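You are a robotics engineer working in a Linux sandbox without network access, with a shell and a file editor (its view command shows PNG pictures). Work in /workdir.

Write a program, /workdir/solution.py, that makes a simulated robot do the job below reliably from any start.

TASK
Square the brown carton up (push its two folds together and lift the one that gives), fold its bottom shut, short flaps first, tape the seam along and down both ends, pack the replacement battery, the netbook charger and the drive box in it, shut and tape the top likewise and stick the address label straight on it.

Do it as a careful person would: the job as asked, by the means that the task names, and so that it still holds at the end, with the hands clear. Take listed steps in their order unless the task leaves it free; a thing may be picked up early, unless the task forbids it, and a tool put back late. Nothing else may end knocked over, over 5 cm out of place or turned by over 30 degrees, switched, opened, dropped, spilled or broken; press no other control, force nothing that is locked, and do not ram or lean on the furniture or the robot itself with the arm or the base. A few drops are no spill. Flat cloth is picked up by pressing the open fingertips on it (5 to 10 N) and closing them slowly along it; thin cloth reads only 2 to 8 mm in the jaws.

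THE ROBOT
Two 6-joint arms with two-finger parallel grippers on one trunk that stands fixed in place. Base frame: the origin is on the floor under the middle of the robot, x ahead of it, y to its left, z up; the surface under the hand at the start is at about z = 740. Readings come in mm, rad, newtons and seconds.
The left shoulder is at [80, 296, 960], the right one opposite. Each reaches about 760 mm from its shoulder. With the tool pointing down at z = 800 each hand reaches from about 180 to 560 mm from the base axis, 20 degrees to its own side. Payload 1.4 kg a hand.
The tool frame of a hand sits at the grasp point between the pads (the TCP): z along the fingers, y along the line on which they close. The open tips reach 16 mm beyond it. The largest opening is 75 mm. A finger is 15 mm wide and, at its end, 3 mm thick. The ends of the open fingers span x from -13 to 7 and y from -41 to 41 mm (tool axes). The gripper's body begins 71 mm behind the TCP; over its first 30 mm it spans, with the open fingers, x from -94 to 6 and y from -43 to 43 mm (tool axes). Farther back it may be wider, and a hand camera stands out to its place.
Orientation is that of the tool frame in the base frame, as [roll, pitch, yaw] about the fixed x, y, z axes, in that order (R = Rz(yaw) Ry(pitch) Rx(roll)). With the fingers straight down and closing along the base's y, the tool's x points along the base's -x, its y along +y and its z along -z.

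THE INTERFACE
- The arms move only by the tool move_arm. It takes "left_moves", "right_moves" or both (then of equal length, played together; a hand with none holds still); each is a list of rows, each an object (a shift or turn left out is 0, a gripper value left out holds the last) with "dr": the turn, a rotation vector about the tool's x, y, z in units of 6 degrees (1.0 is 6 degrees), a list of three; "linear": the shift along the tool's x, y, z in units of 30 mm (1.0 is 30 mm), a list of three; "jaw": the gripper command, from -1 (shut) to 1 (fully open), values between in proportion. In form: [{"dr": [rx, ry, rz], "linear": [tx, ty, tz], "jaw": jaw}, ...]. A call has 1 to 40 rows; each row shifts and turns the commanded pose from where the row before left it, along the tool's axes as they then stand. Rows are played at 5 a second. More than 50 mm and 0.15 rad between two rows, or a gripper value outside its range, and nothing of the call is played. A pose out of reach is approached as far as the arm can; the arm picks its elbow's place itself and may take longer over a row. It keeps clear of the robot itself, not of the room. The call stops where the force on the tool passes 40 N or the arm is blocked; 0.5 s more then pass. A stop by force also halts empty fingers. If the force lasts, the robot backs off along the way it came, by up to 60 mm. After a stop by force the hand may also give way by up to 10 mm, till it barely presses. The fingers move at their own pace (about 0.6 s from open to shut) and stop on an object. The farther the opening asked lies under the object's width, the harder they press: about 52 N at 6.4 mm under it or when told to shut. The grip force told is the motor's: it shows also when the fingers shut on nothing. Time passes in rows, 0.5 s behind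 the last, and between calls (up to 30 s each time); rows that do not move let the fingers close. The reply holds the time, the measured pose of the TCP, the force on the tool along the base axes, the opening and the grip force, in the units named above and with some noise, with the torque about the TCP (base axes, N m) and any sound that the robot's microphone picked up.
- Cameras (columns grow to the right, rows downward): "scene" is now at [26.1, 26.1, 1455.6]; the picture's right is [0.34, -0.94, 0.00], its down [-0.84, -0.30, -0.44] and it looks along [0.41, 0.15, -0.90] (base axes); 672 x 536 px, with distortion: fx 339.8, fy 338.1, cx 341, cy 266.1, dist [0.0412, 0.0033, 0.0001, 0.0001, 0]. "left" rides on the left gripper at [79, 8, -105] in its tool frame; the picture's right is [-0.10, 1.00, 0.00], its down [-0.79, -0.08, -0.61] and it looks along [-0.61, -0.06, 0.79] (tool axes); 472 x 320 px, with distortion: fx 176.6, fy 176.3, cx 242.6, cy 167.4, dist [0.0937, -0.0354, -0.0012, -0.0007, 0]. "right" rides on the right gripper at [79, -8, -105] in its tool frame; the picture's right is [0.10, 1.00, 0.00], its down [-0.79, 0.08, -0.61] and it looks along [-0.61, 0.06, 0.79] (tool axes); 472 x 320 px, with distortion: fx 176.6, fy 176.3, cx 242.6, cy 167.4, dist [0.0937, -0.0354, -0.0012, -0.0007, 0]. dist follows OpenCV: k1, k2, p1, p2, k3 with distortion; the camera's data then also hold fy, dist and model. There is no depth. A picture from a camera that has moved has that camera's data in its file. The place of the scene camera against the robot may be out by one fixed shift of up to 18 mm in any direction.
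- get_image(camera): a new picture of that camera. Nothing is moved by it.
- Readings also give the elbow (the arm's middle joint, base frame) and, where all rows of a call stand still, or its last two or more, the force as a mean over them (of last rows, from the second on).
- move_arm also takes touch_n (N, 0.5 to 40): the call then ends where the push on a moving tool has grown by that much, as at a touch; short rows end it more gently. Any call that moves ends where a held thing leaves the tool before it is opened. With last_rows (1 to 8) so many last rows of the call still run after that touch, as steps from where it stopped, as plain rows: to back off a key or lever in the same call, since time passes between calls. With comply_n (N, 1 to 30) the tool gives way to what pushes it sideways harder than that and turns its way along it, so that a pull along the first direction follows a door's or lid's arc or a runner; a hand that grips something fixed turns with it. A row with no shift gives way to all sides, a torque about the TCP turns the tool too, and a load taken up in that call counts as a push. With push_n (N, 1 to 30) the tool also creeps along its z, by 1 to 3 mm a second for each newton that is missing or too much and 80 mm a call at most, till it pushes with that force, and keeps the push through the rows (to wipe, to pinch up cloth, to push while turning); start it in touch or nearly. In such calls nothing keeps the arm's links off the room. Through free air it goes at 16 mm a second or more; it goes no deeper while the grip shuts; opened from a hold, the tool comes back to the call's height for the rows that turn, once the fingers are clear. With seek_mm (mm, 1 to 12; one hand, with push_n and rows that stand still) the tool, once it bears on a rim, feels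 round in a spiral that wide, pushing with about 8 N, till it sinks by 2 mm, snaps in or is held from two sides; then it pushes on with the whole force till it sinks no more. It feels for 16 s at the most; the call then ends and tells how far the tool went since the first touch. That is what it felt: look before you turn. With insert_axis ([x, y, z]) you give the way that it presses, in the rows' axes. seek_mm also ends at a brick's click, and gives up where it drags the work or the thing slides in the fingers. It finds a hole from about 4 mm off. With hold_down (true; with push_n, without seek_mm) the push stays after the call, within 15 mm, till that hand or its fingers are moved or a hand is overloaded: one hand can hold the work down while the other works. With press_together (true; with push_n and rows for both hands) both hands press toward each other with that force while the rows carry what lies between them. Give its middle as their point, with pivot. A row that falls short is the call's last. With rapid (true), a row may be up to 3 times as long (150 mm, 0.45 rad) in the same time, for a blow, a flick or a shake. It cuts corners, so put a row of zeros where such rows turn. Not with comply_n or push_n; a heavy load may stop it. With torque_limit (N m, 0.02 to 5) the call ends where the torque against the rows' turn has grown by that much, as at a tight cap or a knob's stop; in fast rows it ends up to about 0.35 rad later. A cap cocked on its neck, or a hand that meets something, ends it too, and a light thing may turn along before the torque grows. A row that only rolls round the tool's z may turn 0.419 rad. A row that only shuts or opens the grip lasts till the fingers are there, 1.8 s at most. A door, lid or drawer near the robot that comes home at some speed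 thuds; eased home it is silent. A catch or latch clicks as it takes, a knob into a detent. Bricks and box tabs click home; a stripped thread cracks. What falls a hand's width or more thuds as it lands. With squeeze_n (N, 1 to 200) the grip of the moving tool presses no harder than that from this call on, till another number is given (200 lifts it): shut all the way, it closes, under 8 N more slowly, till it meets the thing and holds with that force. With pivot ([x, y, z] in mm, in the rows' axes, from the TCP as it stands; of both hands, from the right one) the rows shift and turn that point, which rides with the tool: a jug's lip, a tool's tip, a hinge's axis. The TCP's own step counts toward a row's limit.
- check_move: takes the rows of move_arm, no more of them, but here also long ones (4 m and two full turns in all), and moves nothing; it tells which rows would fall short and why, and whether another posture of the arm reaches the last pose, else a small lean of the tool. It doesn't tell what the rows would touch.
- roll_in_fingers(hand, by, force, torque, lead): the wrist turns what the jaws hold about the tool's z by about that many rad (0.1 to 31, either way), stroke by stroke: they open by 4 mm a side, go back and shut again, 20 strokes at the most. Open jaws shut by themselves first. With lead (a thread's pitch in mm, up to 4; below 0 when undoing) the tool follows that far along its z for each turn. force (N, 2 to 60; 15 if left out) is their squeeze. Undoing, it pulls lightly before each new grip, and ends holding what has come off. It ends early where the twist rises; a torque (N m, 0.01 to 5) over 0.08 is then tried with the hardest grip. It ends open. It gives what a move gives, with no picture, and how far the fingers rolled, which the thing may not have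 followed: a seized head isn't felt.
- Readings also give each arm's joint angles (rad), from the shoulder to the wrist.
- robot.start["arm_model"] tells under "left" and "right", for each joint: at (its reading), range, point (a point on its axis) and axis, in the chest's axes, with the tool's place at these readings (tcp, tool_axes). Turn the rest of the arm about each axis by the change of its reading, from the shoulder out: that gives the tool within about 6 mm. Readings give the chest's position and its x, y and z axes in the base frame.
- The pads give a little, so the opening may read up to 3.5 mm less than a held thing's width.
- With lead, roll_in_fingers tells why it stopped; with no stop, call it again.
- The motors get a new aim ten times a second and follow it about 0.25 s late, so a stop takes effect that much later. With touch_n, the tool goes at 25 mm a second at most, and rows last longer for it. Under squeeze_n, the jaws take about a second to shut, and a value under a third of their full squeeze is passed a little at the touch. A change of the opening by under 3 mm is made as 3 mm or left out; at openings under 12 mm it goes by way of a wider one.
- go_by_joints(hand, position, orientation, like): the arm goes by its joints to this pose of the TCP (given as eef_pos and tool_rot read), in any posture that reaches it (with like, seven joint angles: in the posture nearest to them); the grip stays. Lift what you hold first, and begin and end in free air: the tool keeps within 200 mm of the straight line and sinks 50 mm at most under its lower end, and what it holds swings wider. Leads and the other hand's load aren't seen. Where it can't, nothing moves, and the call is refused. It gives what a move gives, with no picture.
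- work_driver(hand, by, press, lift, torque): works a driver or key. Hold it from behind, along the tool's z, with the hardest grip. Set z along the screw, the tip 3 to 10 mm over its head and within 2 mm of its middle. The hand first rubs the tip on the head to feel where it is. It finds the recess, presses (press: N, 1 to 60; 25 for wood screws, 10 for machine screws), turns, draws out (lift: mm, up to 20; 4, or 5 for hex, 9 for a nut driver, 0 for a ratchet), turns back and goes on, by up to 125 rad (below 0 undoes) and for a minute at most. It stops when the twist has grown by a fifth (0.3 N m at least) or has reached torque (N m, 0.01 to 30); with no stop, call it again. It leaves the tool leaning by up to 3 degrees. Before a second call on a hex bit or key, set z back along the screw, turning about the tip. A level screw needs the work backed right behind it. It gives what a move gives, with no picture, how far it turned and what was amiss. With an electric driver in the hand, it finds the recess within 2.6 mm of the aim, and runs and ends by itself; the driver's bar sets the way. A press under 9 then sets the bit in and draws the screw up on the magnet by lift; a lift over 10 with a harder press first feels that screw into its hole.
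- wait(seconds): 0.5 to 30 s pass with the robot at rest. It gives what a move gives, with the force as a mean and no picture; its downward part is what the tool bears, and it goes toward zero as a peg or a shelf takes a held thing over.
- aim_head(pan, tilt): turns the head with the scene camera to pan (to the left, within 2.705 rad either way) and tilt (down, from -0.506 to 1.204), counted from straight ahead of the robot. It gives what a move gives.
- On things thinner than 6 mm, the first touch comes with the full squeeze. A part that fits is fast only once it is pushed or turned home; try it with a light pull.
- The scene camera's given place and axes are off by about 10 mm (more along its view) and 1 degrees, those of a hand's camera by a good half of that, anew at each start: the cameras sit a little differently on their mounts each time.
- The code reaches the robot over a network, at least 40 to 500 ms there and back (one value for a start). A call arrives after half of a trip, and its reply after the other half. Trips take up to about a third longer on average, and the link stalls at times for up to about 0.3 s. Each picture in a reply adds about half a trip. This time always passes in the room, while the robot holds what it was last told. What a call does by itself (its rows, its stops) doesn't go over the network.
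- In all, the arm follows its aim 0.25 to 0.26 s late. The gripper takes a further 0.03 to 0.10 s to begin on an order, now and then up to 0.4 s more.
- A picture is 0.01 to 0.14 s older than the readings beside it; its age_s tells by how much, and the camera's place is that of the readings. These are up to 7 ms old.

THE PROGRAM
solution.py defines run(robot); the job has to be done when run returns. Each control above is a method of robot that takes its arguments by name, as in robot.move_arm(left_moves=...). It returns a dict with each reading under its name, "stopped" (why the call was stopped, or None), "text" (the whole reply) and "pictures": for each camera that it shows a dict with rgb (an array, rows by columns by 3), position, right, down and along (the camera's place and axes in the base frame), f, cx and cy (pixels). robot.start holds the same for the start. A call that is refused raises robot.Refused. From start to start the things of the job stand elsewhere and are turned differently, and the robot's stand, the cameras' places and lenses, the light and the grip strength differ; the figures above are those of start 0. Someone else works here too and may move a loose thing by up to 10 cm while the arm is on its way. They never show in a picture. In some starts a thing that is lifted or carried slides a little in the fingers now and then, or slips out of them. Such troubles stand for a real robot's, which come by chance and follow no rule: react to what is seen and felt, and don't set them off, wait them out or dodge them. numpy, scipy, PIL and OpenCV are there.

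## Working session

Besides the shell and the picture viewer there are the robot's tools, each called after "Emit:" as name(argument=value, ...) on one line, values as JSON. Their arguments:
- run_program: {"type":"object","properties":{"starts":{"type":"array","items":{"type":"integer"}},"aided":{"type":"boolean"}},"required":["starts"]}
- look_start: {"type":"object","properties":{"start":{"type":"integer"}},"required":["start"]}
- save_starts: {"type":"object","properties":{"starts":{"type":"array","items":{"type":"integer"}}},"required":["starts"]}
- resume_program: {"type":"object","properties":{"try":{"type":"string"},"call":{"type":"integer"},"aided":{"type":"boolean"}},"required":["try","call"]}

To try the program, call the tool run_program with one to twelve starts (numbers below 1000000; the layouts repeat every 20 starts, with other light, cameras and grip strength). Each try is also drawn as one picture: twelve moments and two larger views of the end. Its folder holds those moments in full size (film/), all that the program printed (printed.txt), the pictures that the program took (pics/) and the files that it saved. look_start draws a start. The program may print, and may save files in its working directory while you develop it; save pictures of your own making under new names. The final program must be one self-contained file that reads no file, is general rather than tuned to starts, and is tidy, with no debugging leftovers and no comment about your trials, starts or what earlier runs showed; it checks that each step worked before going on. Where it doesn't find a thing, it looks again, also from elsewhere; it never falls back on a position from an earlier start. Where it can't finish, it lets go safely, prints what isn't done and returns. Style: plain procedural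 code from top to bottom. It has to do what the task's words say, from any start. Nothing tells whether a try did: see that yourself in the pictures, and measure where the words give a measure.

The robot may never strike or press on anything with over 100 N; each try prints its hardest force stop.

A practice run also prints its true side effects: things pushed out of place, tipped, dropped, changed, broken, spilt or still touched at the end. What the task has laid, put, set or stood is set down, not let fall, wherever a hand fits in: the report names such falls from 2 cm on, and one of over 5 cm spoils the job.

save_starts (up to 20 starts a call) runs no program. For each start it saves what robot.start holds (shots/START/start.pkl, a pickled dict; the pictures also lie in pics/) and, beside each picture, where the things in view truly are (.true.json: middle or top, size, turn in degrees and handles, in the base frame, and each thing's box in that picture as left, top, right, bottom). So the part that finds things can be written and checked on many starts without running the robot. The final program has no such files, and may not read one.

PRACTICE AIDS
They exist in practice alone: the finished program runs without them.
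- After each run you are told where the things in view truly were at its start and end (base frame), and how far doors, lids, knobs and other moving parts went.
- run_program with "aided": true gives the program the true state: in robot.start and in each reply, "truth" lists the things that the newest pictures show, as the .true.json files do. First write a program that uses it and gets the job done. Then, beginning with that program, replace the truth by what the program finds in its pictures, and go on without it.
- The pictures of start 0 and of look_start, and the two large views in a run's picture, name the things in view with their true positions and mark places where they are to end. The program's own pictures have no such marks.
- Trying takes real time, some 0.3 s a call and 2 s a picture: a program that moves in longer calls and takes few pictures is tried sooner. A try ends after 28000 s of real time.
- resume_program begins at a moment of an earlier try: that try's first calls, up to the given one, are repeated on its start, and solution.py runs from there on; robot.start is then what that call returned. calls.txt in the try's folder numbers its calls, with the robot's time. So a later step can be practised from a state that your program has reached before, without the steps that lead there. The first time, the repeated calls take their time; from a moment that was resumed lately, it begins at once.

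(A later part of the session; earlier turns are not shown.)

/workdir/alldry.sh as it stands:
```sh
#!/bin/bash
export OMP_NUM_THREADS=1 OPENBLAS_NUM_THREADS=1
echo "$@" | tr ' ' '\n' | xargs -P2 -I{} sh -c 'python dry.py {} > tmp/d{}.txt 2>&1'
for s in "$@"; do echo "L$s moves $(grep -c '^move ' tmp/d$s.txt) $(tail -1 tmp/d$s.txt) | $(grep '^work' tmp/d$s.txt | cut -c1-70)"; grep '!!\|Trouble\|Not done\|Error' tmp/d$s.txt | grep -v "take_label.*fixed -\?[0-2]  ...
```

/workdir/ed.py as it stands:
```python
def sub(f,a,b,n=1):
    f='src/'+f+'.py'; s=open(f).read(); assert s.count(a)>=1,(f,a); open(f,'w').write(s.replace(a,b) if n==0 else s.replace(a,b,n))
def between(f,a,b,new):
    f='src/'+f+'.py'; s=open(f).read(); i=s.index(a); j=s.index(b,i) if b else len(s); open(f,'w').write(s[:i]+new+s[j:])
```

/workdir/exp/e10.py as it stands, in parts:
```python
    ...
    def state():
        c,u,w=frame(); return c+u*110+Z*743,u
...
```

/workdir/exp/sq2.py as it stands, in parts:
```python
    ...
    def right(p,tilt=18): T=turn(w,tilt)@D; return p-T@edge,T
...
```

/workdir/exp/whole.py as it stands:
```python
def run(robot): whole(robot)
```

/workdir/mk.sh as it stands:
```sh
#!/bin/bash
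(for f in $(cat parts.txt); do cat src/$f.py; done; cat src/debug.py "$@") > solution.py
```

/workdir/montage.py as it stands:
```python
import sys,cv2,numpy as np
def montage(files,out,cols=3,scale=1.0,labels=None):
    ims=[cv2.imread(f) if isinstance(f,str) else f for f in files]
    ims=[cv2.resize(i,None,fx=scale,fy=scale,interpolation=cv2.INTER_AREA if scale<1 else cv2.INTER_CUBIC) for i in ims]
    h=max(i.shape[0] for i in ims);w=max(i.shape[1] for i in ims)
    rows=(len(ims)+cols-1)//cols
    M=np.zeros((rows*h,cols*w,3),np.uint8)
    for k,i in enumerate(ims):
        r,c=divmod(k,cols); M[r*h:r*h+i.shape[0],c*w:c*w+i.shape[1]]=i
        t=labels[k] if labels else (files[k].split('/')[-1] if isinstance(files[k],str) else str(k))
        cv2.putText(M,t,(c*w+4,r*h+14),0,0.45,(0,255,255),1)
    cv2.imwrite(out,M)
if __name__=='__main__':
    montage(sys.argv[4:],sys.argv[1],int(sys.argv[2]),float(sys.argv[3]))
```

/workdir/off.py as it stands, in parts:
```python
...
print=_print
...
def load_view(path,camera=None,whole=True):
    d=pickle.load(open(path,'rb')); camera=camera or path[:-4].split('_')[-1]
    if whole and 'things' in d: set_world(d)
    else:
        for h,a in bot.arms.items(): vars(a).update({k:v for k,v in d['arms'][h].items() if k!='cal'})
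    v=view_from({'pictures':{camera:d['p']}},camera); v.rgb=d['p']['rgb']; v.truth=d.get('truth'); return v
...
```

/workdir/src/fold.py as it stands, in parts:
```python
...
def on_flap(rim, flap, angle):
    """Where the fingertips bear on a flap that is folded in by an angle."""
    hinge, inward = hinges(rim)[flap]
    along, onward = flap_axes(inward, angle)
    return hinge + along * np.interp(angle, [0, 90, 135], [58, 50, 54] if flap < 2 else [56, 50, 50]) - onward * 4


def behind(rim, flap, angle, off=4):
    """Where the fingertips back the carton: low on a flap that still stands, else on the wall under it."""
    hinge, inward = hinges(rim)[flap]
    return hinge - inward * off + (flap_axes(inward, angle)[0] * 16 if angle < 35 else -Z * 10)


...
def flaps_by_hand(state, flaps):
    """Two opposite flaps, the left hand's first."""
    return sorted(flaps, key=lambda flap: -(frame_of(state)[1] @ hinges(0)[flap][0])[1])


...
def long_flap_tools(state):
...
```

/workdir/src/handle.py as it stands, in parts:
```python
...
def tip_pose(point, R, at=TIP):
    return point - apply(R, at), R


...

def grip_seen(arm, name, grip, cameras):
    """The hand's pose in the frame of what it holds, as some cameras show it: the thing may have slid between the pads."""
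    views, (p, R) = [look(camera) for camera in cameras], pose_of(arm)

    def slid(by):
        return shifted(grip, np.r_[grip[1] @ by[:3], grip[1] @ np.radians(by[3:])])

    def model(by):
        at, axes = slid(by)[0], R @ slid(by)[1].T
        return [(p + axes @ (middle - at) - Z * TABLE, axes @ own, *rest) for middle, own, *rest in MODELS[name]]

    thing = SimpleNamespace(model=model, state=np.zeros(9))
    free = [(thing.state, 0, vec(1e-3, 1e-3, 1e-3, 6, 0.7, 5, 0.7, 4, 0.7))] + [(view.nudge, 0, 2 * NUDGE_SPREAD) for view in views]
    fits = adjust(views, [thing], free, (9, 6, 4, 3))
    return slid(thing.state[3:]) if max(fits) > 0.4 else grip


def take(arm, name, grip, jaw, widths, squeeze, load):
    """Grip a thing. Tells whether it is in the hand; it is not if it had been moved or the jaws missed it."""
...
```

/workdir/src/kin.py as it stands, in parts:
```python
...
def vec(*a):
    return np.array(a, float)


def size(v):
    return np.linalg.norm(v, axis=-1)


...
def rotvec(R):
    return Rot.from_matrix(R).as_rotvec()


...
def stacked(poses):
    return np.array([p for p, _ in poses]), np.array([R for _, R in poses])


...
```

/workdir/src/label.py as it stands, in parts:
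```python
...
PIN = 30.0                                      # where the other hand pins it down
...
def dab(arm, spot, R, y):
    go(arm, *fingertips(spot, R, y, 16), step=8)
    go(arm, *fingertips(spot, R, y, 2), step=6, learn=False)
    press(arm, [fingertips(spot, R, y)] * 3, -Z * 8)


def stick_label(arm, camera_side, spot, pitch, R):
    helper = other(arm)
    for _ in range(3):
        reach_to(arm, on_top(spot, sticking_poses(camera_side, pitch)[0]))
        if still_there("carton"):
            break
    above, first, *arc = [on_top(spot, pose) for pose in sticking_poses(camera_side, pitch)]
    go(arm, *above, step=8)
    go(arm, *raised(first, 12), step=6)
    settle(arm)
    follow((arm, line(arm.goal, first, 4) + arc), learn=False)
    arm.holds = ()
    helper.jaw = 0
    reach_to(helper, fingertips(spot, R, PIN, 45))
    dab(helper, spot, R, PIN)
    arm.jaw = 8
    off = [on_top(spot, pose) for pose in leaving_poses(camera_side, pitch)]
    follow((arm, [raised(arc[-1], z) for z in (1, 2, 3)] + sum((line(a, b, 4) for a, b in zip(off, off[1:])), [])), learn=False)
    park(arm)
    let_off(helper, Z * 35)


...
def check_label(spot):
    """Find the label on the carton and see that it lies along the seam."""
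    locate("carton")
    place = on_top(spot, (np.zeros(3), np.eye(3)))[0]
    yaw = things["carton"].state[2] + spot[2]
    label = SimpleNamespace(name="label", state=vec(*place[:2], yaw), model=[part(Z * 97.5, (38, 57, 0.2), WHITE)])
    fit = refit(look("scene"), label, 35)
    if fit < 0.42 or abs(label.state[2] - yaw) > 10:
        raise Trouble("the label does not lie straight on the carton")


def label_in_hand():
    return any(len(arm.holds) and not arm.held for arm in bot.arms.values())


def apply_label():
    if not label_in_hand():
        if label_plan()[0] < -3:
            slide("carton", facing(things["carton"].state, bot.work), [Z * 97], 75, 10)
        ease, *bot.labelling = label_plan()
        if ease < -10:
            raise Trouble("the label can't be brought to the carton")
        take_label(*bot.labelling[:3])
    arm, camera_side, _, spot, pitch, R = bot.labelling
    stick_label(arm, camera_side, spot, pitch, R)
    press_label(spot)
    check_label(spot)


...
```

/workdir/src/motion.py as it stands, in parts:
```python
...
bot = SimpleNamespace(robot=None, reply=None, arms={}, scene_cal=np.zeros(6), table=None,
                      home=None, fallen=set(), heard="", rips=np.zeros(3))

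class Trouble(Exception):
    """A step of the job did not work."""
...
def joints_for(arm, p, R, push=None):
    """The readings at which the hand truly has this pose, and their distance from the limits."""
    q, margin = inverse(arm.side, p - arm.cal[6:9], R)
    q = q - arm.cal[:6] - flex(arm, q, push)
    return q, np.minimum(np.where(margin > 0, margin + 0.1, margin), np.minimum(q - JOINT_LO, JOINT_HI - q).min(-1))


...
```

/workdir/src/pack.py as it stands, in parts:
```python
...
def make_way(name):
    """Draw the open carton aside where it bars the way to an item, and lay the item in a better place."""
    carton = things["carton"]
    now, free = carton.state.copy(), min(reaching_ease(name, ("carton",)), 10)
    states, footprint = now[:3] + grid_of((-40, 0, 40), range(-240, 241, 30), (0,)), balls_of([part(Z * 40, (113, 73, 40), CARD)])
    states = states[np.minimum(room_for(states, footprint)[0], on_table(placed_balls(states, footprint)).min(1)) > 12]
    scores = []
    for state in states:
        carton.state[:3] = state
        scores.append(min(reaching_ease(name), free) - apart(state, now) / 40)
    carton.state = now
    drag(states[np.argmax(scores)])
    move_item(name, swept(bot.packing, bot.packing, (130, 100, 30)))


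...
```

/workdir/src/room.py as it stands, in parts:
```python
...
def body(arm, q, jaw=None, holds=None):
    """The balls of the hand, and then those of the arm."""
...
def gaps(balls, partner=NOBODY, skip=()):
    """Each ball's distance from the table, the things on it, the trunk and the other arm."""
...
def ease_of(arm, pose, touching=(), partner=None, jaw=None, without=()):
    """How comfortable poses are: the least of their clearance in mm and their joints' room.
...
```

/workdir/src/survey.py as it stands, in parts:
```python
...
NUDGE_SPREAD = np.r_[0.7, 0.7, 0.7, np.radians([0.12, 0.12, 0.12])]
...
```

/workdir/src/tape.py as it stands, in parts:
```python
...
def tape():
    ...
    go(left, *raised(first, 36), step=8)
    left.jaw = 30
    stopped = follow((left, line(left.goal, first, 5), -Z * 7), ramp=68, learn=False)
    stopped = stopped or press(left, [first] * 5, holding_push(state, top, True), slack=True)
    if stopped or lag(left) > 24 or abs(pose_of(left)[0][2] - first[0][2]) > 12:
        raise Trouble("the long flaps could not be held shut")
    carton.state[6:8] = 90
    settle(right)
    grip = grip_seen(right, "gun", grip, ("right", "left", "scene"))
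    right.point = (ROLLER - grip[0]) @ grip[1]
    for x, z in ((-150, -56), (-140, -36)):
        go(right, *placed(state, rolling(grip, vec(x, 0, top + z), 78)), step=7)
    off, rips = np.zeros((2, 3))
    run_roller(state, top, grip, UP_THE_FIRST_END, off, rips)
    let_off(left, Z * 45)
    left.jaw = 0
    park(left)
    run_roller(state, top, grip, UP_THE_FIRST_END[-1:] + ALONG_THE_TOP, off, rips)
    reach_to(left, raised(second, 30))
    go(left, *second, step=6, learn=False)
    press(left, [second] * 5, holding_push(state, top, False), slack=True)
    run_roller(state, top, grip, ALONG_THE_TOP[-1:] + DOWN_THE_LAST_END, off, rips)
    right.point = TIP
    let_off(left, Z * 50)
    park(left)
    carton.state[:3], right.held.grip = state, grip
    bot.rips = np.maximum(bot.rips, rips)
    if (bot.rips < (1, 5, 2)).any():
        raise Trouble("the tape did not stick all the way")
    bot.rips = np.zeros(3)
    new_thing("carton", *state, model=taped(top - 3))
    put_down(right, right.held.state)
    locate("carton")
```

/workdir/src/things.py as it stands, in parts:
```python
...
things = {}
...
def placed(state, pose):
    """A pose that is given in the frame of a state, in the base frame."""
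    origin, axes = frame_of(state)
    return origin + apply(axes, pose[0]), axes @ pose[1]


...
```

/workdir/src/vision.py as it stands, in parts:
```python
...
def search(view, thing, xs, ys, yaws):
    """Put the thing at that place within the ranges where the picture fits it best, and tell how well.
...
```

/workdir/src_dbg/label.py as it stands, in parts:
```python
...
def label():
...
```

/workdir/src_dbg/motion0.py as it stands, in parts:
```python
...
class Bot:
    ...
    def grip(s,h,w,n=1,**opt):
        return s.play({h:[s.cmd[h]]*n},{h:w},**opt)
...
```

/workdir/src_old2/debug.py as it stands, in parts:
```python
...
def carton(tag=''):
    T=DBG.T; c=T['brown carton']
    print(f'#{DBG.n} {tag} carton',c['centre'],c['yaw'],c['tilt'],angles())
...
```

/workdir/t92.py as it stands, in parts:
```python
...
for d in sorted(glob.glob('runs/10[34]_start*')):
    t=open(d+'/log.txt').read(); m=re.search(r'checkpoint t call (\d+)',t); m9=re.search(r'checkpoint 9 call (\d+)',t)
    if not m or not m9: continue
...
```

```bash
cd /workdir; export OMP_NUM_THREADS=1 OPENBLAS_NUM_THREADS=1; cat > tmp/e.py <<'E'
from ed import *
between('handle','    thing = SimpleNamespace(model=model, state=np.zeros(9))\n    free = [(thing.state, 0, vec(1e-3','\n\ndef take(','''    options = [(0.4, np.zeros(6))]
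    for out in (0, 15, 30):
        thing = SimpleNamespace(model=model, state=-out * np.eye(9)[5])
        free = [(thing.state, thing.state.copy(), vec(1e-3, 1e-3, 1e-3, 6, 0.7, 5, 0.7, 4, 0.7))]
        for view in views:
            view.nudge[:] = 0
            free.append((view.nudge, 0, 2 * NUDGE_SPREAD))
        options.append((max(adjust(views, [thing], free, (9, 6, 4, 3))), thing.state[3:]))
        if options[-1][0] > 0.4 and abs(thing.state[5] + out) < 10:
            break
    return slid(max(options, key=lambda option: option[0])[1])
''')
E
cp -r src src_old4; PYTHONPATH=. python tmp/e.py; sed -n 254,280p src/handle.py
cat > t95.py <<'E'
exec(open('off.py').read())
import re
def test(d,n):
    fs=[f for k in (n-4,n-2,n) for f in glob.glob(f'{d}/v{k:03d}_*.pkl')]
    three=[f[:-4].split('_')[-1] for f in fs]==['right','left','scene']
    fs=fs if three else fs[-1:]
    V={f[:-4].split('_')[-1]:load_view(f) for f in fs}
    arm=[a for a in bot.arms.values() if a.held][0]
    global look,adjust
    look=lambda c:V[c]; old=adjust; F=[]
    def adj(v,s,f,r):
        x=old(v,s,f,r); F.append((np.round(max(x),2),s[0].state[3:].round())); return x
    adjust=adj
    g=arm.held.grip; r=GS(arm,arm.held.name,g,list(V)); adjust=old
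    return arm.held.name,(r[0]-g[0]).round(),np.degrees(rotvec(g[1].T@r[1])).round(),F
exec(re.search(r'def grip_seen.*?\n\n\n',open('src/handle.py').read(),re.S)[0].replace('grip_seen','GS'))
for d in sys.argv[1:]:
    for l in open(d+'/log.txt'):
        m=re.match(r' *\[(\d+)\] grip_seen',l)
        if m:
            r=test(d,int(m[1]))
            if len(r[3])>1 or len(sys.argv)<4: print(d[-3:],l.strip(),'->',*r)
E
python t95.py runs/108_start183 runs/107_start178
```

```text
def grip_seen(arm, name, grip, cameras):
    """The hand's pose in the frame of what it holds, as some cameras show it: the thing may have slid between the pads."""
    views, (p, R) = [look(camera) for camera in cameras], pose_of(arm)

    def slid(by):
        return shifted(grip, np.r_[grip[1] @ by[:3], grip[1] @ np.radians(by[3:])])

    def model(by):
        at, axes = slid(by)[0], R @ slid(by)[1].T
        return [(p + axes @ (middle - at) - Z * TABLE, axes @ own, *rest) for middle, own, *rest in MODELS[name]]

    options = [(0.4, np.zeros(6))]
    for out in (0, 15, 30):
        thing = SimpleNamespace(model=model, state=-out * np.eye(9)[5])
        free = [(thing.state, thing.state.copy(), vec(1e-3, 1e-3, 1e-3, 6, 0.7, 5, 0.7, 4, 0.7))]
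        for view in views:
            view.nudge[:] = 0
            free.append((view.nudge, 0, 2 * NUDGE_SPREAD))
        options.append((max(adjust(views, [thing], free, (9, 6, 4, 3))), thing.state[3:]))
        if options[-1][0] > 0.4 and abs(thing.state[5] + out) < 10:
            break
    return slid(max(options, key=lambda option: option[0])[1])


def take(arm, name, grip, jaw, widths, squeeze, load):
    """Grip a thing. Tells whether it is in the hand; it is not if it had been moved or the jaws missed it."""
    thing = things[name]
183 [80] grip_seen charger [-1. -0.  1.] [ 0. -1. -0.] -> charger [-1. -0.  1.] [ 0. -1. -0.] [(np.float64(0.91), array([-1.,  0., -1.,  0., -1., -0.]))]
183 [316] grip_seen gun [ 2. -0. -1.] [0. 0. 0.] -> gun [ 2. -0. -1.] [0. 0. 0.] [(np.float64(0.97), array([-1., -0.,  1.,  0.,  0.,  0.]))]
183 [358] grip_seen gun [-0. -0. -3.] [-1.  1.  0.] -> gun [-1. -0. -3.] [-1.  1.  0.] [(np.float64(0.78), array([-1.,  0.,  3., -1.,  1.,  0.]))]
183 [405] grip_seen gun [ 0.  0. -5.] [-0.  3. -1.] -> gun [ 0.  0. -5.] [-0.  3. -1.] [(np.float64(0.67), array([-1., -1.,  5., -0.,  3., -1.]))]
183 [502] grip_seen battery [-0. -0.  1.] [ 0. -1.  0.] -> battery [-0. -0.  1.] [ 0. -1.  0.] [(np.float64(1.0), array([-0.,  0., -1.,  0., -1.,  0.]))]
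183 [525] grip_seen battery [-2.  0. -2.] [-0.  1.  0.] -> battery [-2.  0. -2.] [-0.  1.  0.] [(np.float64(0.92), array([-2., -0.,  1., -0.,  1.,  0.]))]
183 [558] grip_seen charger [-2.  0. -2.] [-0. -1. -0.] -> charger [-2.  0. -2.] [-0. -1. -0.] [(np.float64(0.97), array([-1., -0.,  2., -0., -1., -0.]))]
183 [586] grip_seen drive box [ 2. -0. -1.] [-0.  1.  0.] -> drive box [ 2. -0. -1.] [-0.  1.  0.] [(np.float64(0.9), array([ 2.,  0., -0., -0.,  1.,  0.]))]
183 [612] grip_seen drive box [ 0. -0. -0.] [-0. -0.  0.] -> drive box [ 0. -0. -0.] [-0. -0.  0.] [(np.float64(0.95), array([ 0.,  0.,  0., -0., -0.,  0.]))]
183 [760] grip_seen gun [0. 0. 0.] [0. 0. 0.] -> gun [ 4.  0. 33.] [-1.  6. -0.] [(np.float64(0.22), array([-4.,  0.,  2.,  0., -3.,  0.])), (np.float64(0.28), array([  9.,   0., -27.,  -0.,  -1.,  -0.])), (np.float64(0.9), array([ 10.,  -0., -32.,  -1.,   6.,  -0.]))]
183 [839] grip_seen gun [-1.  0. -4.] [-1.  2.  0.] -> gun [-1.  0. -3.] [-1.  1.  0.] [(np.float64(0.81), array([-2., -0.,  3., -1.,  1.,  0.]))]
183 [884] grip_seen gun [-3.  1. -5.] [-0.  4. -1.] -> gun [-3.  1. -5.] [-0.  4. -1.] [(np.float64(0.74), array([-4., -1.,  4., -0.,  4., -1.]))]
183 [912] grip_seen gun [11. -0. 22.] [0. 4. 1.] -> gun [10. -0. 31.] [ 0. -1.  1.] [(np.float64(0.57), array([-16.,  -0., -19.,   0.,   4.,   1.])), (np.float64(0.67), array([-17.,  -0., -27.,   0.,  -1.,   1.])), (np.float64(0.57), array([ -4.,  -0., -28.,   0.,   3.,   1.]))]
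178 [76] grip_seen battery [-0. -0. -1.] [-0.  0.  0.] -> battery [-0. -0. -1.] [-0.  0.  0.] [(np.float64(0.96), array([ 0.,  0.,  1., -0.,  0.,  0.]))]
178 [119] grip_seen drive box [-0.  0.  4.] [-0.  3.  0.] -> drive box [-0.  0.  4.] [-0.  3.  0.] [(np.float64(0.95), array([-2., -0., -4., -0.,  3.,  0.]))]
178 [145] grip_seen charger [ 5. -0. -6.] [ 0. -2. -0.] -> charger [ 5. -0. -6.] [ 0. -2. -0.] [(np.float64(0.94), array([-1., -0.,  7.,  0., -2., -0.]))]
178 [427] grip_seen gun [6. 0. 6.] [ 0. -1.  0.] -> gun [6. 0. 6.] [ 0. -1.  0.] [(np.float64(1.0), array([-8.,  0., -4.,  0., -1.,  0.]))]
178 [468] grip_seen gun [-0.  0. -3.] [-0.  1.  0.] -> gun [-0.  0. -3.] [-0.  1.  0.] [(np.float64(0.79), array([-1., -0.,  3., -0.,  1.,  0.]))]
178 [530] grip_seen gun [ 2. -0. -5.] [-0.  6.  0.] -> gun [ 2. -0. -5.] [-0.  6.  0.] [(np.float64(0.88), array([ 1.,  0.,  5., -0.,  6.,  0.]))]
178 [670] grip_seen battery [ 1.  0. -1.] [ 0. -0. -0.] -> battery [ 1.  0. -1.] [ 0. -0. -0.] [(np.float64(0.91), array([ 2., -0.,  0.,  0., -0., -0.]))]
178 [695] grip_seen battery [-1.  0.  0.] [-0. -0.  0.] -> battery [-1.  0.  0.] [-0. -0.  0.] [(np.float64(0.98), array([ 1.,  0.,  0., -0., -0.,  0.]))]
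178 [735] grip_seen charger [2. 0. 2.] [-0. -2.  0.] -> charger [2. 0. 2.] [-0. -2.  0.] [(np.float64(0.81), array([-3.,  0., -1., -0., -2.,  0.]))]
178 [767] grip_seen drive box [ 2.  0. -1.] [-0.  0.  0.] -> drive box [ 2.  0. -1.] [-0.  0.  0.] [(np.float64(0.94), array([ 2., -0.,  0., -0.,  0.,  0.]))]
178 [797] grip_seen drive box [-5.  0.  0.] [-0.  4.  0.] -> drive box [-5.  0.  0.] [-0.  4.  0.] [(np.float64(0.9), array([-5., -0.,  2., -0.,  4.,  0.]))]
178 [958] grip_seen gun [ 3.  0. -1.] [-0.  4. -0.] -> gun [ 1. -0. -1.] [0. 4. 0.] [(np.float64(0.76), array([1., 0., 2., 0., 4., 0.]))]
178 [987] grip_seen gun [0. 0. 0.] [0. 0. 0.] -> gun [-16.  -0.   1.] [-0. -0. -0.] [(np.float64(0.1), array([ 2.,  0., -3.,  0.,  1.,  0.])), (np.float64(0.58), array([-16.,   0.,  -4.,  -0.,  -0.,  -0.])), (np.float64(0.25), array([ -8.,  -0., -25.,  -0.,  -5.,   1.]))]
178 [1029] grip_seen gun [-5.  0. -2.] [-0.  1.  0.] -> gun [-5.  0. -2.] [-0.  1.  0.] [(np.float64(0.77), array([-5., -0.,  1., -0.,  1.,  0.]))]
178 [1082] grip_seen gun [ 1. -0. -6.] [-0.  4.  0.] -> gun [ 1. -0. -6.] [-0.  4.  0.] [(np.float64(0.78), array([-0.,  0.,  6., -0.,  4.,  0.]))]
178 [1111] grip_seen gun [ 1.  0. -4.] [ 0. -1.  0.] -> gun [ 1.  0. -4.] [ 0. -1.  0.] [(np.float64(0.97), array([ 1.,  0.,  4.,  0., -1.,  0.]))]
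```

```bash
cd /workdir; export OMP_NUM_THREADS=1 OPENBLAS_NUM_THREADS=1; cat > tmp/e.py <<'E'
from ed import *
sub('handle','''    for out in (0, 15, 30):
        thing = SimpleNamespace(model=model, state=-out * np.eye(9)[5])
''','''    for x, z in ((0, 0), (0, -15), (0, -30), (-15, 0), (15, 0)):
        thing = SimpleNamespace(model=model, state=vec(0, 0, 0, x, 0, z, 0, 0, 0))
''')
sub('handle','''        if options[-1][0] > 0.4 and abs(thing.state[5] + out) < 10:
''','''        if options[-1][0] > 0.6:
''')
sub('tape','''    grip = grip_seen(right, "gun", grip, ("right", "left", "scene"))
''','''    right.held.grip = grip = grip_seen(right, "gun", grip, ("right", "left", "scene"))
    if size(grip[0] - bot.grip[0]) > 16:
        raise Trouble("the tape gun has slid in the fingers")
''')
sub('tape','''    carton.state[:3], right.held.grip = state, grip
''','''    carton.state[:3] = state
''')
sub('motion','heard="", rips=np.zeros(3))','heard="", rips=np.zeros(3), label_laid=False)')
sub('label','''    dab(helper, spot, R, PIN)
    arm.jaw = 8
''','''    dab(helper, spot, R, PIN)
    bot.label_laid, arm.jaw = True, 8
''')
sub('label','''    if fit < 0.42 or abs(label.state[2] - yaw) > 10:
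''','''    if fit < 0.42 or abs(label.state[2] - yaw) > 10:
        bot.label_laid = False
''')
sub('label','''    if not label_in_hand():
        if label_plan''','''    if not label_in_hand() and not bot.label_laid:
        if label_plan''')
sub('label','''    stick_label(arm, camera_side, spot, pitch, R)
    press_label''','''    if not bot.label_laid:
        stick_label(arm, camera_side, spot, pitch, R)
    press_label''')
E
PYTHONPATH=. python tmp/e.py; timeout 550 python t95.py runs/108_start* runs/107_start* | cut -c1-330 | sed 's/np.float64//g; s/array//g'
```

```text
183 [760] grip_seen gun [0. 0. 0.] [0. 0. 0.] -> gun [ 4.  0. 33.] [-1.  6. -0.] [((0.22), ([-4.,  0.,  2.,  0., -3.,  0.])), ((0.28), ([  9.,   0., -27.,  -0.,  -1.,  -0.])), ((0.9), ([ 10.,  -0., -32.,  -1.,   6.,  -0.]))]
183 [912] grip_seen gun [11. -0. 22.] [0. 4. 1.] -> gun [10. -0. 31.] [ 0. -1.  1.] [((0.57), ([-16.,  -0., -19.,   0.,   4.,   1.])), ((0.67), ([-17.,  -0., -27.,   0.,  -1.,   1.]))]
184 [632] grip_seen drive box [0. 0. 0.] [0. 0. 0.] -> drive box [ 3. -0. 10.] [-0.  6. -0.] [((0.33), ([ 2.,  0., -5.,  0., -2.,  0.])), ((0.94), ([ -3.,   0., -10.,  -0.,   6.,  -0.]))]
186 [730] grip_seen charger [0. 0. 0.] [0. 0. 0.] -> charger [0. 0. 0.] [0. 0. 0.] [((0.35), ([ 0., -0.,  0., -0.,  0., -0.])), ((0.3), ([-4.,  0., -6., -0.,  2.,  0.])), ((0.09), ([ -5.,  -0., -31.,   0.,  -3.,  -0.])), ((0.3), ([-7., -0., -4., -0.,  3., -0.])), (np.fl
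166 [108] grip_seen charger [-5.  0. -2.] [-0.  5. -0.] -> charger [-5.  0. -2.] [-0.  5. -0.] [((0.57), ([-2., -0.,  5., -0.,  5., -0.])), ((0.41), ([  2.,   0., -13.,  -0.,   2.,   0.])), ((0.14), ([  1.,   0., -29.,  -0.,  -2.,   0.])), ((0.09), ([-14.,  -0.,  -6.,  
176 [665] grip_seen charger [ 0. -0. -5.] [ 0.  2. -0.] -> charger [ -2.  -0. -11.] [ 0. -5. -0.] [((0.55), ([ 2., -0.,  5.,  0.,  2., -0.])), ((0.32), ([-0., -0., -3.,  0., -5., -0.])), ((0.25), ([ -3.,   0., -32.,  -0.,  -0.,   0.])), ((0.1), ([-18.,  -0.,  -1.,  -0.,
178 [987] grip_seen gun [0. 0. 0.] [0. 0. 0.] -> gun [-17.  -0.  -2.] [-0.  0.  0.] [((0.1), ([ 2.,  0., -3.,  0.,  1.,  0.])), ((0.58), ([-16.,   0.,  -4.,  -0.,  -0.,  -0.])), ((0.25), ([ -8.,  -0., -25.,  -0.,  -5.,   1.])), ((0.67), ([-17.,   0.,  -1.,  -0.,   0.,  
```

```bash
cd /workdir; grep -A3 "\[665\] grip_seen" runs/107_start176/log.txt | cut -c1-150; grep -B2 -A5 "\[730\] grip_seen" runs/108_start186/log.txt | cut -c1-150; python montage.py tmp/m3.png 3 1.0 runs/107_start176/v665_*.png runs/108_start186/v730_*.png runs/108_start183/v558_*.png; sed -n 118,160p src/pack.py
```

```text
  [665] grip_seen charger [ 0. -0. -5.] [ 0.  2. -0.]
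  [674] set_down r [2. 1. 5.]
  [678] pack_item charger [-58. -13.] True
  [678] best_move drive box 5 right [ 585. -131.   70.] [ 282.  -203.   100.4]
  [721] settle l [ 3. -2.  6.]
  [726] take charger left True 39.8
  [730] grip_seen charger [0. 0. 0.] [0. 0. 0.]
  [735] set_down l [-4. -0. -2.]
  [738] put_down left [527.  -85.  101.3]
  [738] pack_item charger [-58. -13.] False
  [749] take charger right True 39.8
  [757] grip_seen charger [ 4.  0. -1.] [ 0. -0. -0.]
        move_item(name, swept(carton.state, carton.state, (130, 100, 30)), picked(way[0], scores["left"] > enough), items_after(name))
        return
    grip, laid = (picked(poses, reachable[arm.side].argmax()) for poses in way[:2])
    park(other(arm))
    if not take_item(arm, name, grip):
        return
    go(arm, *raised(arm.goal, 45), step=10)
    locate("carton")
    reach_to(arm, entering(arm, carton.state[:3], name, laid, arm.held.grip)[0])
    grip = grip_seen(arm, name, arm.held.grip, (arm.side,))
    above, inside, end = entering(arm, carton.state[:3], name, laid, grip)
    axes = frame_of(carton.state)[1]
    outward = axes[:, :2] @ np.sign(slot)
    go(arm, *above, step=8)
    inside, end = sink(arm, [inside, inside, end], -5 * outward, 9)
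    for _ in range(3):
        end, = sink(arm, [raised(end, 26), end], -5 * outward, 6)
        if not go(arm, *raised(end, 2), step=6, learn=False) and lag(arm) < 9:
            break
        end = end[0] + 4 * outward, end[1]
    set_down(arm, end, 2 * MODELS[name][0][2][1] + 11)
    to_wall = axes[:, 1] * np.sign(slot[1])
    go(arm, end[0] + Z * 32 + to_wall * 2, step=5, learn=False)
    settle(arm, within=4)
    if name == "battery":
        snug(arm, end, to_wall)
    go(arm, *inside, step=8)
    go(arm, *above, step=12)


def reaching_ease(name, without=()):
    return max(grip_ease(arm, name, things[name].state[None], item_grips(name), without).max() for arm in bot.arms.values())


def make_way(name):
    """Draw the open carton aside where it bars the way to an item, and lay the item in a better place."""
    carton = things["carton"]
    now, free = carton.state.copy(), min(reaching_ease(name, ("carton",)), 10)
    states, footprint = now[:3] + grid_of((-40, 0, 40), range(-240, 241, 30), (0,)), balls_of([part(Z * 40, (113, 73, 40), CARD)])
    states = states[np.minimum(room_for(states, footprint)[0], on_table(placed_balls(states, footprint)).min(1)) > 12]
    scores = []
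    for state in states:
        carton.state[:3] = state
```

View /workdir/tmp/m3.png

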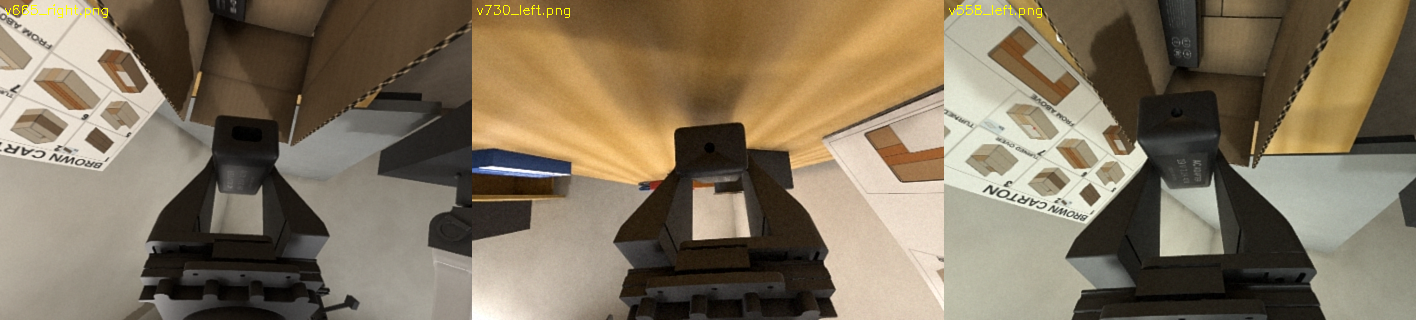

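```bash
cd /workdir; export OMP_NUM_THREADS=1 OPENBLAS_NUM_THREADS=1; cat > tmp/e.py <<'E'
from ed import *
sub('handle','''        options.append((max(adjust(views, [thing], free, (9, 6, 4, 3))), thing.state[3:]))
''','''        options.append((max(adjust(views, [thing], free, (9, 6, 4, 3))) - 0.08 * bool(x or z), thing.state[3:]))
''')
E
PYTHONPATH=. python tmp/e.py; python t95.py runs/107_start176 runs/108_start183 runs/108_start184 runs/107_start178 | sed 's/np.float64//g; s/array//g' | sed 's/, (\[[^]]*\]))/)/g' | cut -c1-200; ./mk.sh exp/whole.py; ./alldry.sh 0 7 3
```

```text
176 [665] grip_seen charger [ 0. -0. -5.] [ 0.  2. -0.] -> charger [ -2.  -0. -11.] [ 0. -5. -0.] [((0.55)), ((0.32)), ((0.25)), ((0.1)), ((0.78))]
183 [760] grip_seen gun [0. 0. 0.] [0. 0. 0.] -> gun [ 4.  0. 33.] [-1.  6. -0.] [((0.22)), ((0.28)), ((0.9))]
183 [912] grip_seen gun [11. -0. 22.] [0. 4. 1.] -> gun [10. -0. 31.] [ 0. -1.  1.] [((0.57)), ((0.67)), ((0.57)), ((0.56)), ((0.24))]
184 [632] grip_seen drive box [0. 0. 0.] [0. 0. 0.] -> drive box [ 3. -0. 10.] [-0.  6. -0.] [((0.33)), ((0.94))]
178 [987] grip_seen gun [0. 0. 0.] [0. 0. 0.] -> gun [-17.  -0.  -2.] [-0.  0.  0.] [((0.1)), ((0.58)), ((0.25)), ((0.67)), ((0.05))]
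L0 moves 0 dry end, calls 488 cpu 39 | 
L7 moves 0 dry end, calls 477 cpu 47 | 
   !! 439 ['take_label', 'wrapped', 'apply_label'] ['r'] margin 53 trunk 99 arms 99 fixed 3 
L3 moves 0 dry end, calls 465 cpu 41 | 
```

```bash
cd /workdir; grep -n "def crease" -A62 src/fold.py; grep -n "def come_to_flaps" -A28 src/fold.py; awk '/===== 12 /{f=1} /checkpoint 13 /{f=0} f' runs/107_start160/log.txt | cut -c1-200; head -3 runs/108_start180/leads.txt | cut -c1-200; grep -E "^ *\[?(77[3-9]|78[0-9])\b" runs/108_start180/leads.txt | cut -c1-200
```

```text
258:def crease(hand, backer, far):
259-    """Fold a long flap to an angle, with the other hand behind the carton."""
260-    (arm, flap, R), (anvil, opposite, anvil_R), state = hand, backer, things["carton"].state
261-    angles = [a for a in (0, 5, 10, 15, 21, 27, 34, 44, 55, 65, 75, 85, 92, 92) if min(state[4 + flap], 40) - 6 < a <= far]
262-    before, at = tip_path(state, R, [on_flap(state[3], flap, angles[0] + a) for a in (-25, 0)])
263-    slope = np.tan(np.radians(state[4 + opposite] + 8)) if state[4 + opposite] < 35 else 0.1
264-    near, backing = tip_path(state, anvil_R, [behind(state[3], opposite, state[4 + opposite], off) for off in (20, 4)])
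265-    inward = frame_of(state)[1] @ hinges(0)[flap][1]
266-    follow((arm, line(arm.goal, before, 10)), (anvil, line(anvil.goal, near, 10)))
267-    settle(arm, anvil)
268-    follow((arm, line(before, at, 6)), (anvil, line(near, backing, 6)))
269-    for last, angle in zip(angles, angles[1:]):
270-        move = flap_move(arm, state, flap, R, last, angle)
271-        went = not follow(move, (anvil, [backing], -(inward + Z * slope) * max(move[2] @ inward, 0)), learn=False) and lag(arm) < 24
272-        if not went:
273-            break
274-    if went and far > 90:
275-        call("wait", seconds=2)
276-    state[4 + flap] = went * np.interp(far, [34, 92], [16, 53])
277-    path = tip_path(state, R, [on_flap(state[3], flap, a) for a in np.linspace(angle, state[4 + flap] - 20, 7)[1:]])
278-    follow((arm, path, np.zeros(3)), (anvil, [backing] * 4 + line(backing, near, 8), np.zeros(3)), learn=False)
279-
280-
281-def fold_long_flaps():
282-    """Crease the long flaps so that they stay half shut.
283-
284-    A push on a stiff flap tips the empty carton unless it is backed as high up, so there the first flap is only broken
285-    until the second is done. A flap that catches on the edge of a short one is free once the other has pressed that down."""
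286-    first, second = sorted(come_to_flaps(long_flap_tools, (2, 3), 0), key=lambda hand: hand[1])
287-    state = things["carton"].state
288-    for hand, backer, far in ((first, second, 34 if state[3] > 120 else 92), (second, first, 92), (first, second, 92)):
289-        if state[4 + hand[1]] < far * 0.45:
290-            crease(hand, backer, far)
291-    leave_flaps((first, second))
292-    return min(state[6:8]) > 41
202:def come_to_flaps(choose, flaps, jaw):
203-    """Bring the fingers before two opposite flaps. Tells the arm, its flap and its orientation for each."""
204-    carton = things["carton"]
205-    for _ in range(4):
206-        score, pair = choose(carton.state)
207-        if score < 4 or flaps != (0, 1):
208-            drag(folding_place(carton.state[3]) if flaps == (0, 1) else bot.work)
209-            score, pair = choose(carton.state)
210-        if pair is None:
211-            raise Trouble("the flaps are out of reach")
212-        hands = list(zip(bot.arms.values(), flaps_by_hand(carton.state, flaps), pair))
213-        for arm, flap, R in hands:
214-            arm.jaw = jaw
215-            travel(arm, placed(carton.state, tip_pose(on_flap(carton.state[3], flap, -28), R)))
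216-        settle(*bot.arms.values())
217-        if still_there("carton"):
218-            return hands
219-    raise Trouble("the carton does not stay in its place")
220-
221-
222-def leave_flaps(hands):
223-    follow(*[(arm, line(arm.goal, raised(backed(arm.goal, 55), 25))) for arm, _, _ in hands], learn=False)
224-
225-
226-def fold_short_flaps():
227-    """Fold both short flaps far in at once, or down on what is packed, so that they spring back to level."""
228-    carton = things["carton"]
229-    for flap in (0, 1) * 3:
230-        if carton.state[3] > 120 and carton.state[4 + flap] < 14:
===== 12 fold the top's long flaps t 1476.0
  [719] drag [425.  80. 165.] [420.9  82.6 345.1  94.   79.   83.4  -0.7  -0.7  -2.6]
  [743] crease 2 92 [79.  83.4 53.  -0.7]
  [746] settle l [ 0. -0.  0.] r [-10. -11. -17.]
  [751] STOP stopped in row 4 (right hand): the arm was blocked; the commanded pose is now the measured one
  [755] STOP stopped in row 4 (right hand): the arm was blocked; the commanded pose is now the measured one
  [758] STOP stopped in row 4 (right hand): the arm was blocked; the commanded pose is now the measured one
  [761] STOP stopped in row 4 (right hand): the arm was blocked; the commanded pose is now the measured one
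  [766] crease 3 92 [79.  83.4 53.   0. ]
Trouble: a long flap did not go down
  [772] refit leaflet scene 0.56 [702.4 203.9 -85. ]
  [772] drag [425.  80. 165.] [417.   74.5 346.3  94.   82.6  83.2  50.8   0.9  -2.8]
  [798] crease 3 92 [82.6 83.2 50.8 53. ]
#799 done
```

```bash
cd /workdir; export OMP_NUM_THREADS=1 OPENBLAS_NUM_THREADS=1; grep -n "def long_flap_tools" -B22 -A26 src/fold.py | cut -c1-150; grep -n "def settle" -A22 src/motion.py; grep -n "settle" src/debug.py | cut -c1-250; ls runs/108_start180/v7[4-9]*.png; wc -l runs/108_start180/leads.txt
```

```text
60-def square_on(flap):
61-    """Orientations in which both open fingers meet a short flap alike."""
62-    inward = hinges(0)[flap][1]
63-    return np.array([tool_axes(inward * lean - Z, inward * camera_side) for lean in (0.6, 0.85) for camera_side in (1, -1)])
64-
65-
66-def folding_ease(states, rim):
67-    """How well the hands reach the short flaps square on, for each of the carton's states."""
68-    states = np.c_[states[:, :2], states[:, 2] % 180]
69-    return np.min([np.max([least_ease(arm, states, [tip_pose(on_flap(rim, flap, angle), R) for angle in (-20, 45, 148)], 40)
70-                           for R in square_on(flap)], axis=0) for arm, flap in zip(bot.arms.values(), (1, 0))], axis=0)
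71-
72-
73-def short_flap_tools(state):
74-    """Until its bottom is taped the carton shears away from any push that is not square on."""
75-    rankings = []
76-    for arm, flap in zip(bot.arms.values(), flaps_by_hand(state, (0, 1))):
77-        stages = [(standing([state[3], max(a, 0), max(a, 0), 0, 0, 0]), on_flap(state[3], flap, a)) for a in (90, -20, 0, 45, 135)]
78-        rankings.append(ranked_tools(arm, state, stages, hinges(0)[flap][1] * 0.6 - Z, square_on(flap)))
79-    return best_pair(*rankings)
80-
81-
82:def long_flap_tools(state):
83-    rankings = []
84-    for arm, flap in zip(bot.arms.values(), flaps_by_hand(state, (2, 3))):
85-        fold = [(standing([state[3], 90, 90, max(a, 0) * (flap == 2), max(a, 0) * (flap == 3), 0]), on_flap(state[3], flap, a))
86-                for a in (-20, 0, 90)]
87-        anvil = [(standing([state[3], 90, 90, 0, 0, 0]), behind(state[3], flap, angle)) for angle in (50, 50, 0)]
88-        rankings.append(ranked_tools(arm, state, fold + anvil if arm.side == "left" else anvil + fold, hinges(0)[flap][1] - Z * 0.8))
89-    return best_pair(*rankings)
90-
91-
92-def folding_place(rim):
93-    """A place on the way from the work place to the robot's middle where the short flaps can be folded."""
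94-    states = states_between(bot.work, vec(370, np.clip(bot.work[1], -60, 60), 90), 16)
95-    clear = room_for(states, balls_of([part(Z * 40, (113, 73, 40), CARD)]))[0]
96-    ease = np.minimum([short_flap_tools(np.r_[state, rim])[0] for state in states], clear)
97-    return states[np.argmax(np.minimum(ease, 16) - np.arange(len(states)) / 3)]
98-
99-
100-def drag(goal):
101-    """Pinch an upright long flap and slide the standing carton to a goal."""
102-    carton = things["carton"]
103-    side, camera_side, lean, shift = grid_of((1, -1), (1, -1), range(-40, 41, 10), (-60, 0, 60)).T
104-    for _ in range(6):
105-        inset = 48 * np.sin(np.radians(carton.state[np.where(side > 0, 7, 6)]))
106-        grips = (np.c_[shift, side * (71.5 - inset), 0 * side + carton.state[3] + 48],
107-                 turn(Y, lean) @ tool_axes(-Z, X * camera_side[:, None]))
108-        goal = facing(carton.state, goal)
247:def settle(*arms, within=2.0):
248-    """Correct hands until they are at their goals. A hand that does not come nearer touches something, and teaches nothing."""
249-    before = [(arm.bias, miss(arm)) for arm in arms]
250-    for trial in range(4):
251-        off = [arm for arm, (_, was) in zip(arms, before) if within < miss(arm) and (not trial or miss(arm) < max(6, was * 0.8))]
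252-        if not off or follow(*[(arm, [arm.goal]) for arm in off], rest=2):
253-            break
254-    for arm, (bias, was) in zip(arms, before):
255-        if miss(arm) > max(within, was * 0.8) and not bot.reply["stopped"]:
256-            arm.bias = bias
257-
258-
259-def go(arm, p, R=None, step=20.0, push=None, **options):
260-    path = line(arm.goal, (np.array(p, float), arm.goal[1] if R is None else R), step)
261-    return follow((arm, path) if push is None else (arm, path, push), **options)
262-
263-
264-def set_jaw(arm, width, **options):
265-    arm.jaw = width
266-    for _ in range(2):
267-        if not play([arm], {arm.side + "_moves": [row_between(arm.aim, arm.aim, width)] * 2}, **options):
268-            break
269-
127:trace('settle',lambda r,*arms,**k:[x for a in arms for x in offs(a)] if max(lag(a) for a in arms)>6 else None)
runs/108_start180/v747_scene.png
runs/108_start180/v755_scene.png
runs/108_start180/v799_scene.png
0 runs/108_start180/leads.txt
```

```bash
cd /workdir; export OMP_NUM_THREADS=1 OPENBLAS_NUM_THREADS=1; grep -n "def offs" -A2 src/debug.py | cut -c1-250; sed -n 1,58p src/fold.py | cut -c1-150; cat > t96.py <<'E'
exec(open('off.py').read())
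np.set_printoptions(suppress=True,precision=1,linewidth=160)
v=load_view('runs/108_start180/v755_scene.pkl')
L,R=bot.arms.values()
st=things['carton'].state; print(st, {k:t.state[:3] for k,t in things.items()})
sc,pair=long_flap_tools(st); print(sc,flaps_by_hand(st,(2,3)),pair[1])
Rr=pair[1]
for name,p in (('near50',behind(st[3],3,0,20)),('back',behind(st[3],3,0,4)),('before',on_flap(st[3],3,-25)),('at',on_flap(st[3],3,0)),('30',on_flap(st[3],3,30))):
    pose=placed(st,tip_pose(p,Rr)); q=joints_for(R,*pose)[0]
    print(name,p,pose[0],np.degrees(q),ease_of(R,stacked([pose])),gaps(body(R,q)).min())
print(np.degrees(R.q),R.goal[0],R.bias)
E
python t96.py
```

```text
107:def offs(arm): return arm.side[0],(pose_of(arm)[0]-arm.goal[0]).round()
108-trace('refit',lambda r,v,t,w:(t.name,v.camera,'%.2f'%r,t.state) if r<0.6 or t.name=='label' else None)
109-trace('locate',lambda r,n,c='scene':(n,c,'%.0f'%r,things[n].state) if r>12 else None)

# ---------------------------------------------------------------- folding the flaps
# In the frame of the standing carton, x runs along the seam. Flaps 0 and 1 are the short ones, 2 and 3 the long ones.

SHANK = np.r_[2:6, 8:20]
BROKEN = 52         # how far a short flap is bent at first


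def sprung_back(angle):
    """Where a flap comes to rest after it has been folded to an angle."""
    return np.clip(0.654 * (angle - 11), 0, 90)


def on_flap(rim, flap, angle):
    """Where the fingertips bear on a flap that is folded in by an angle."""
    hinge, inward = hinges(rim)[flap]
    along, onward = flap_axes(inward, angle)
    return hinge + along * np.interp(angle, [0, 90, 135], [58, 50, 54] if flap < 2 else [56, 50, 50]) - onward * 4


def behind(rim, flap, angle, off=4):
    """Where the fingertips back the carton: low on a flap that still stands, else on the wall under it."""
    hinge, inward = hinges(rim)[flap]
    return hinge - inward * off + (flap_axes(inward, angle)[0] * 16 if angle < 35 else -Z * 10)


def ranked_tools(arm, state, stages, best_way, R=tools((0, 15, 30, 45, 60, 72))):
    """Orientations for the fingers in the carton's frame, best first, their scores and the arm's balls.

    Each stage is the carton's parts and the place of the fingertips, which alone may touch it."""
    cost = 13 * size(R[:, :, 2] - unit(best_way))
    ease = np.full(len(R), 30.0)
    for parts, point in stages:
        R, cost, ease = (a[ease > 0] for a in (R, cost, ease))
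        pose = placed(state, tip_pose(point, R))
        gap = thing_gap(body(arm, joints_for(arm, *pose)[0], 0), SimpleNamespace(model=parts, state=state))
        ease = np.min([ease, ease_of(arm, pose, ("table",), NOBODY, 0, ITEMS + ("carton",)),
                       10 + 3 * gap[:, SHANK].min(1), gap[:, 20:].min(1)], axis=0)
    best = np.argsort(cost - ease)[:min(25, (ease > 0).sum())]
    poses = placed(state, tip_pose(np.array([point for _, point in stages]), R[best, None]))
    return R[best], (ease - cost)[best], body(arm, joints_for(arm, *poses)[0], 0)


def best_pair(left, right):
    """The score and the orientations of the best pair out of two rankings, with the arms clear of each other."""
    if not len(left[0]) or not len(right[0]):
        return -99, None
    gap = ball_gap(left[2][:, None], right[2])
    gap[..., :12] += 12
    score = (left[1][:, None] + right[1] + np.minimum(left[1][:, None], right[1])) / 3 + np.minimum(gap.min((2, 3)) - 45, 0)
    i, k = np.unravel_index(score.argmax(), score.shape)
    return score[i, k], (left[0][i], right[0][k])


def flaps_by_hand(state, flaps):
    """Two opposite flaps, the left hand's first."""
    return sorted(flaps, key=lambda flap: -(frame_of(state)[1] @ hinges(0)[flap][0])[1])

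[417.6  81.8 345.6  94.   79.4  83.5   0.4  -1.7  -2.8] {'leaflet': array([699.4, 204.2, -87.5]), 'feeder': array([ 625. ,  -95.7, -101. ]), 'gun': array([ 380.4, -298.1,   60. ]), 'carton': array([417.6,  81.8, 345.6])}
26.311398506124494 [3, 2] [[ 0.9 -0.5  0. ]
 [-0.4 -0.6  0.7]
 [-0.4 -0.6 -0.7]]
near50 [  0.   91.5 110. ] [437.6 159.5 861.3] [ 50.1  43.8  83.7   6.5  71.6 -74.5] [-15.4] -11.936831328206836
back [  0.   75.5 110. ] [433.6 144.  861.3] [ 49.3  40.8  88.9   4.4  71.  -75.2] [-7.4] -7.35407390164603
before [  0.   98.8 143.1] [439.4 166.5 894.4] [ 50.5  42.5  77.9  13.4  71.8 -74.2] [-31.4] -5.002693189349111
at [  0.   75.5 150. ] [433.6 144.  901.3] [ 49.3  37.4  85.   11.8  71.  -75.2] [-7.7] -6.379940092882004
30 [  0.   48.  142.8] [426.8 117.3 894.1] [ 47.7  32.9  94.1   7.6  69.9 -76.4] [17.4] 17.449704064756745
[ 35.    9.7 126.6   3.   62.  -87.2] [389.4 -27.4 892.8] [ 0.  0. -0. -0. -0.  0.]
```

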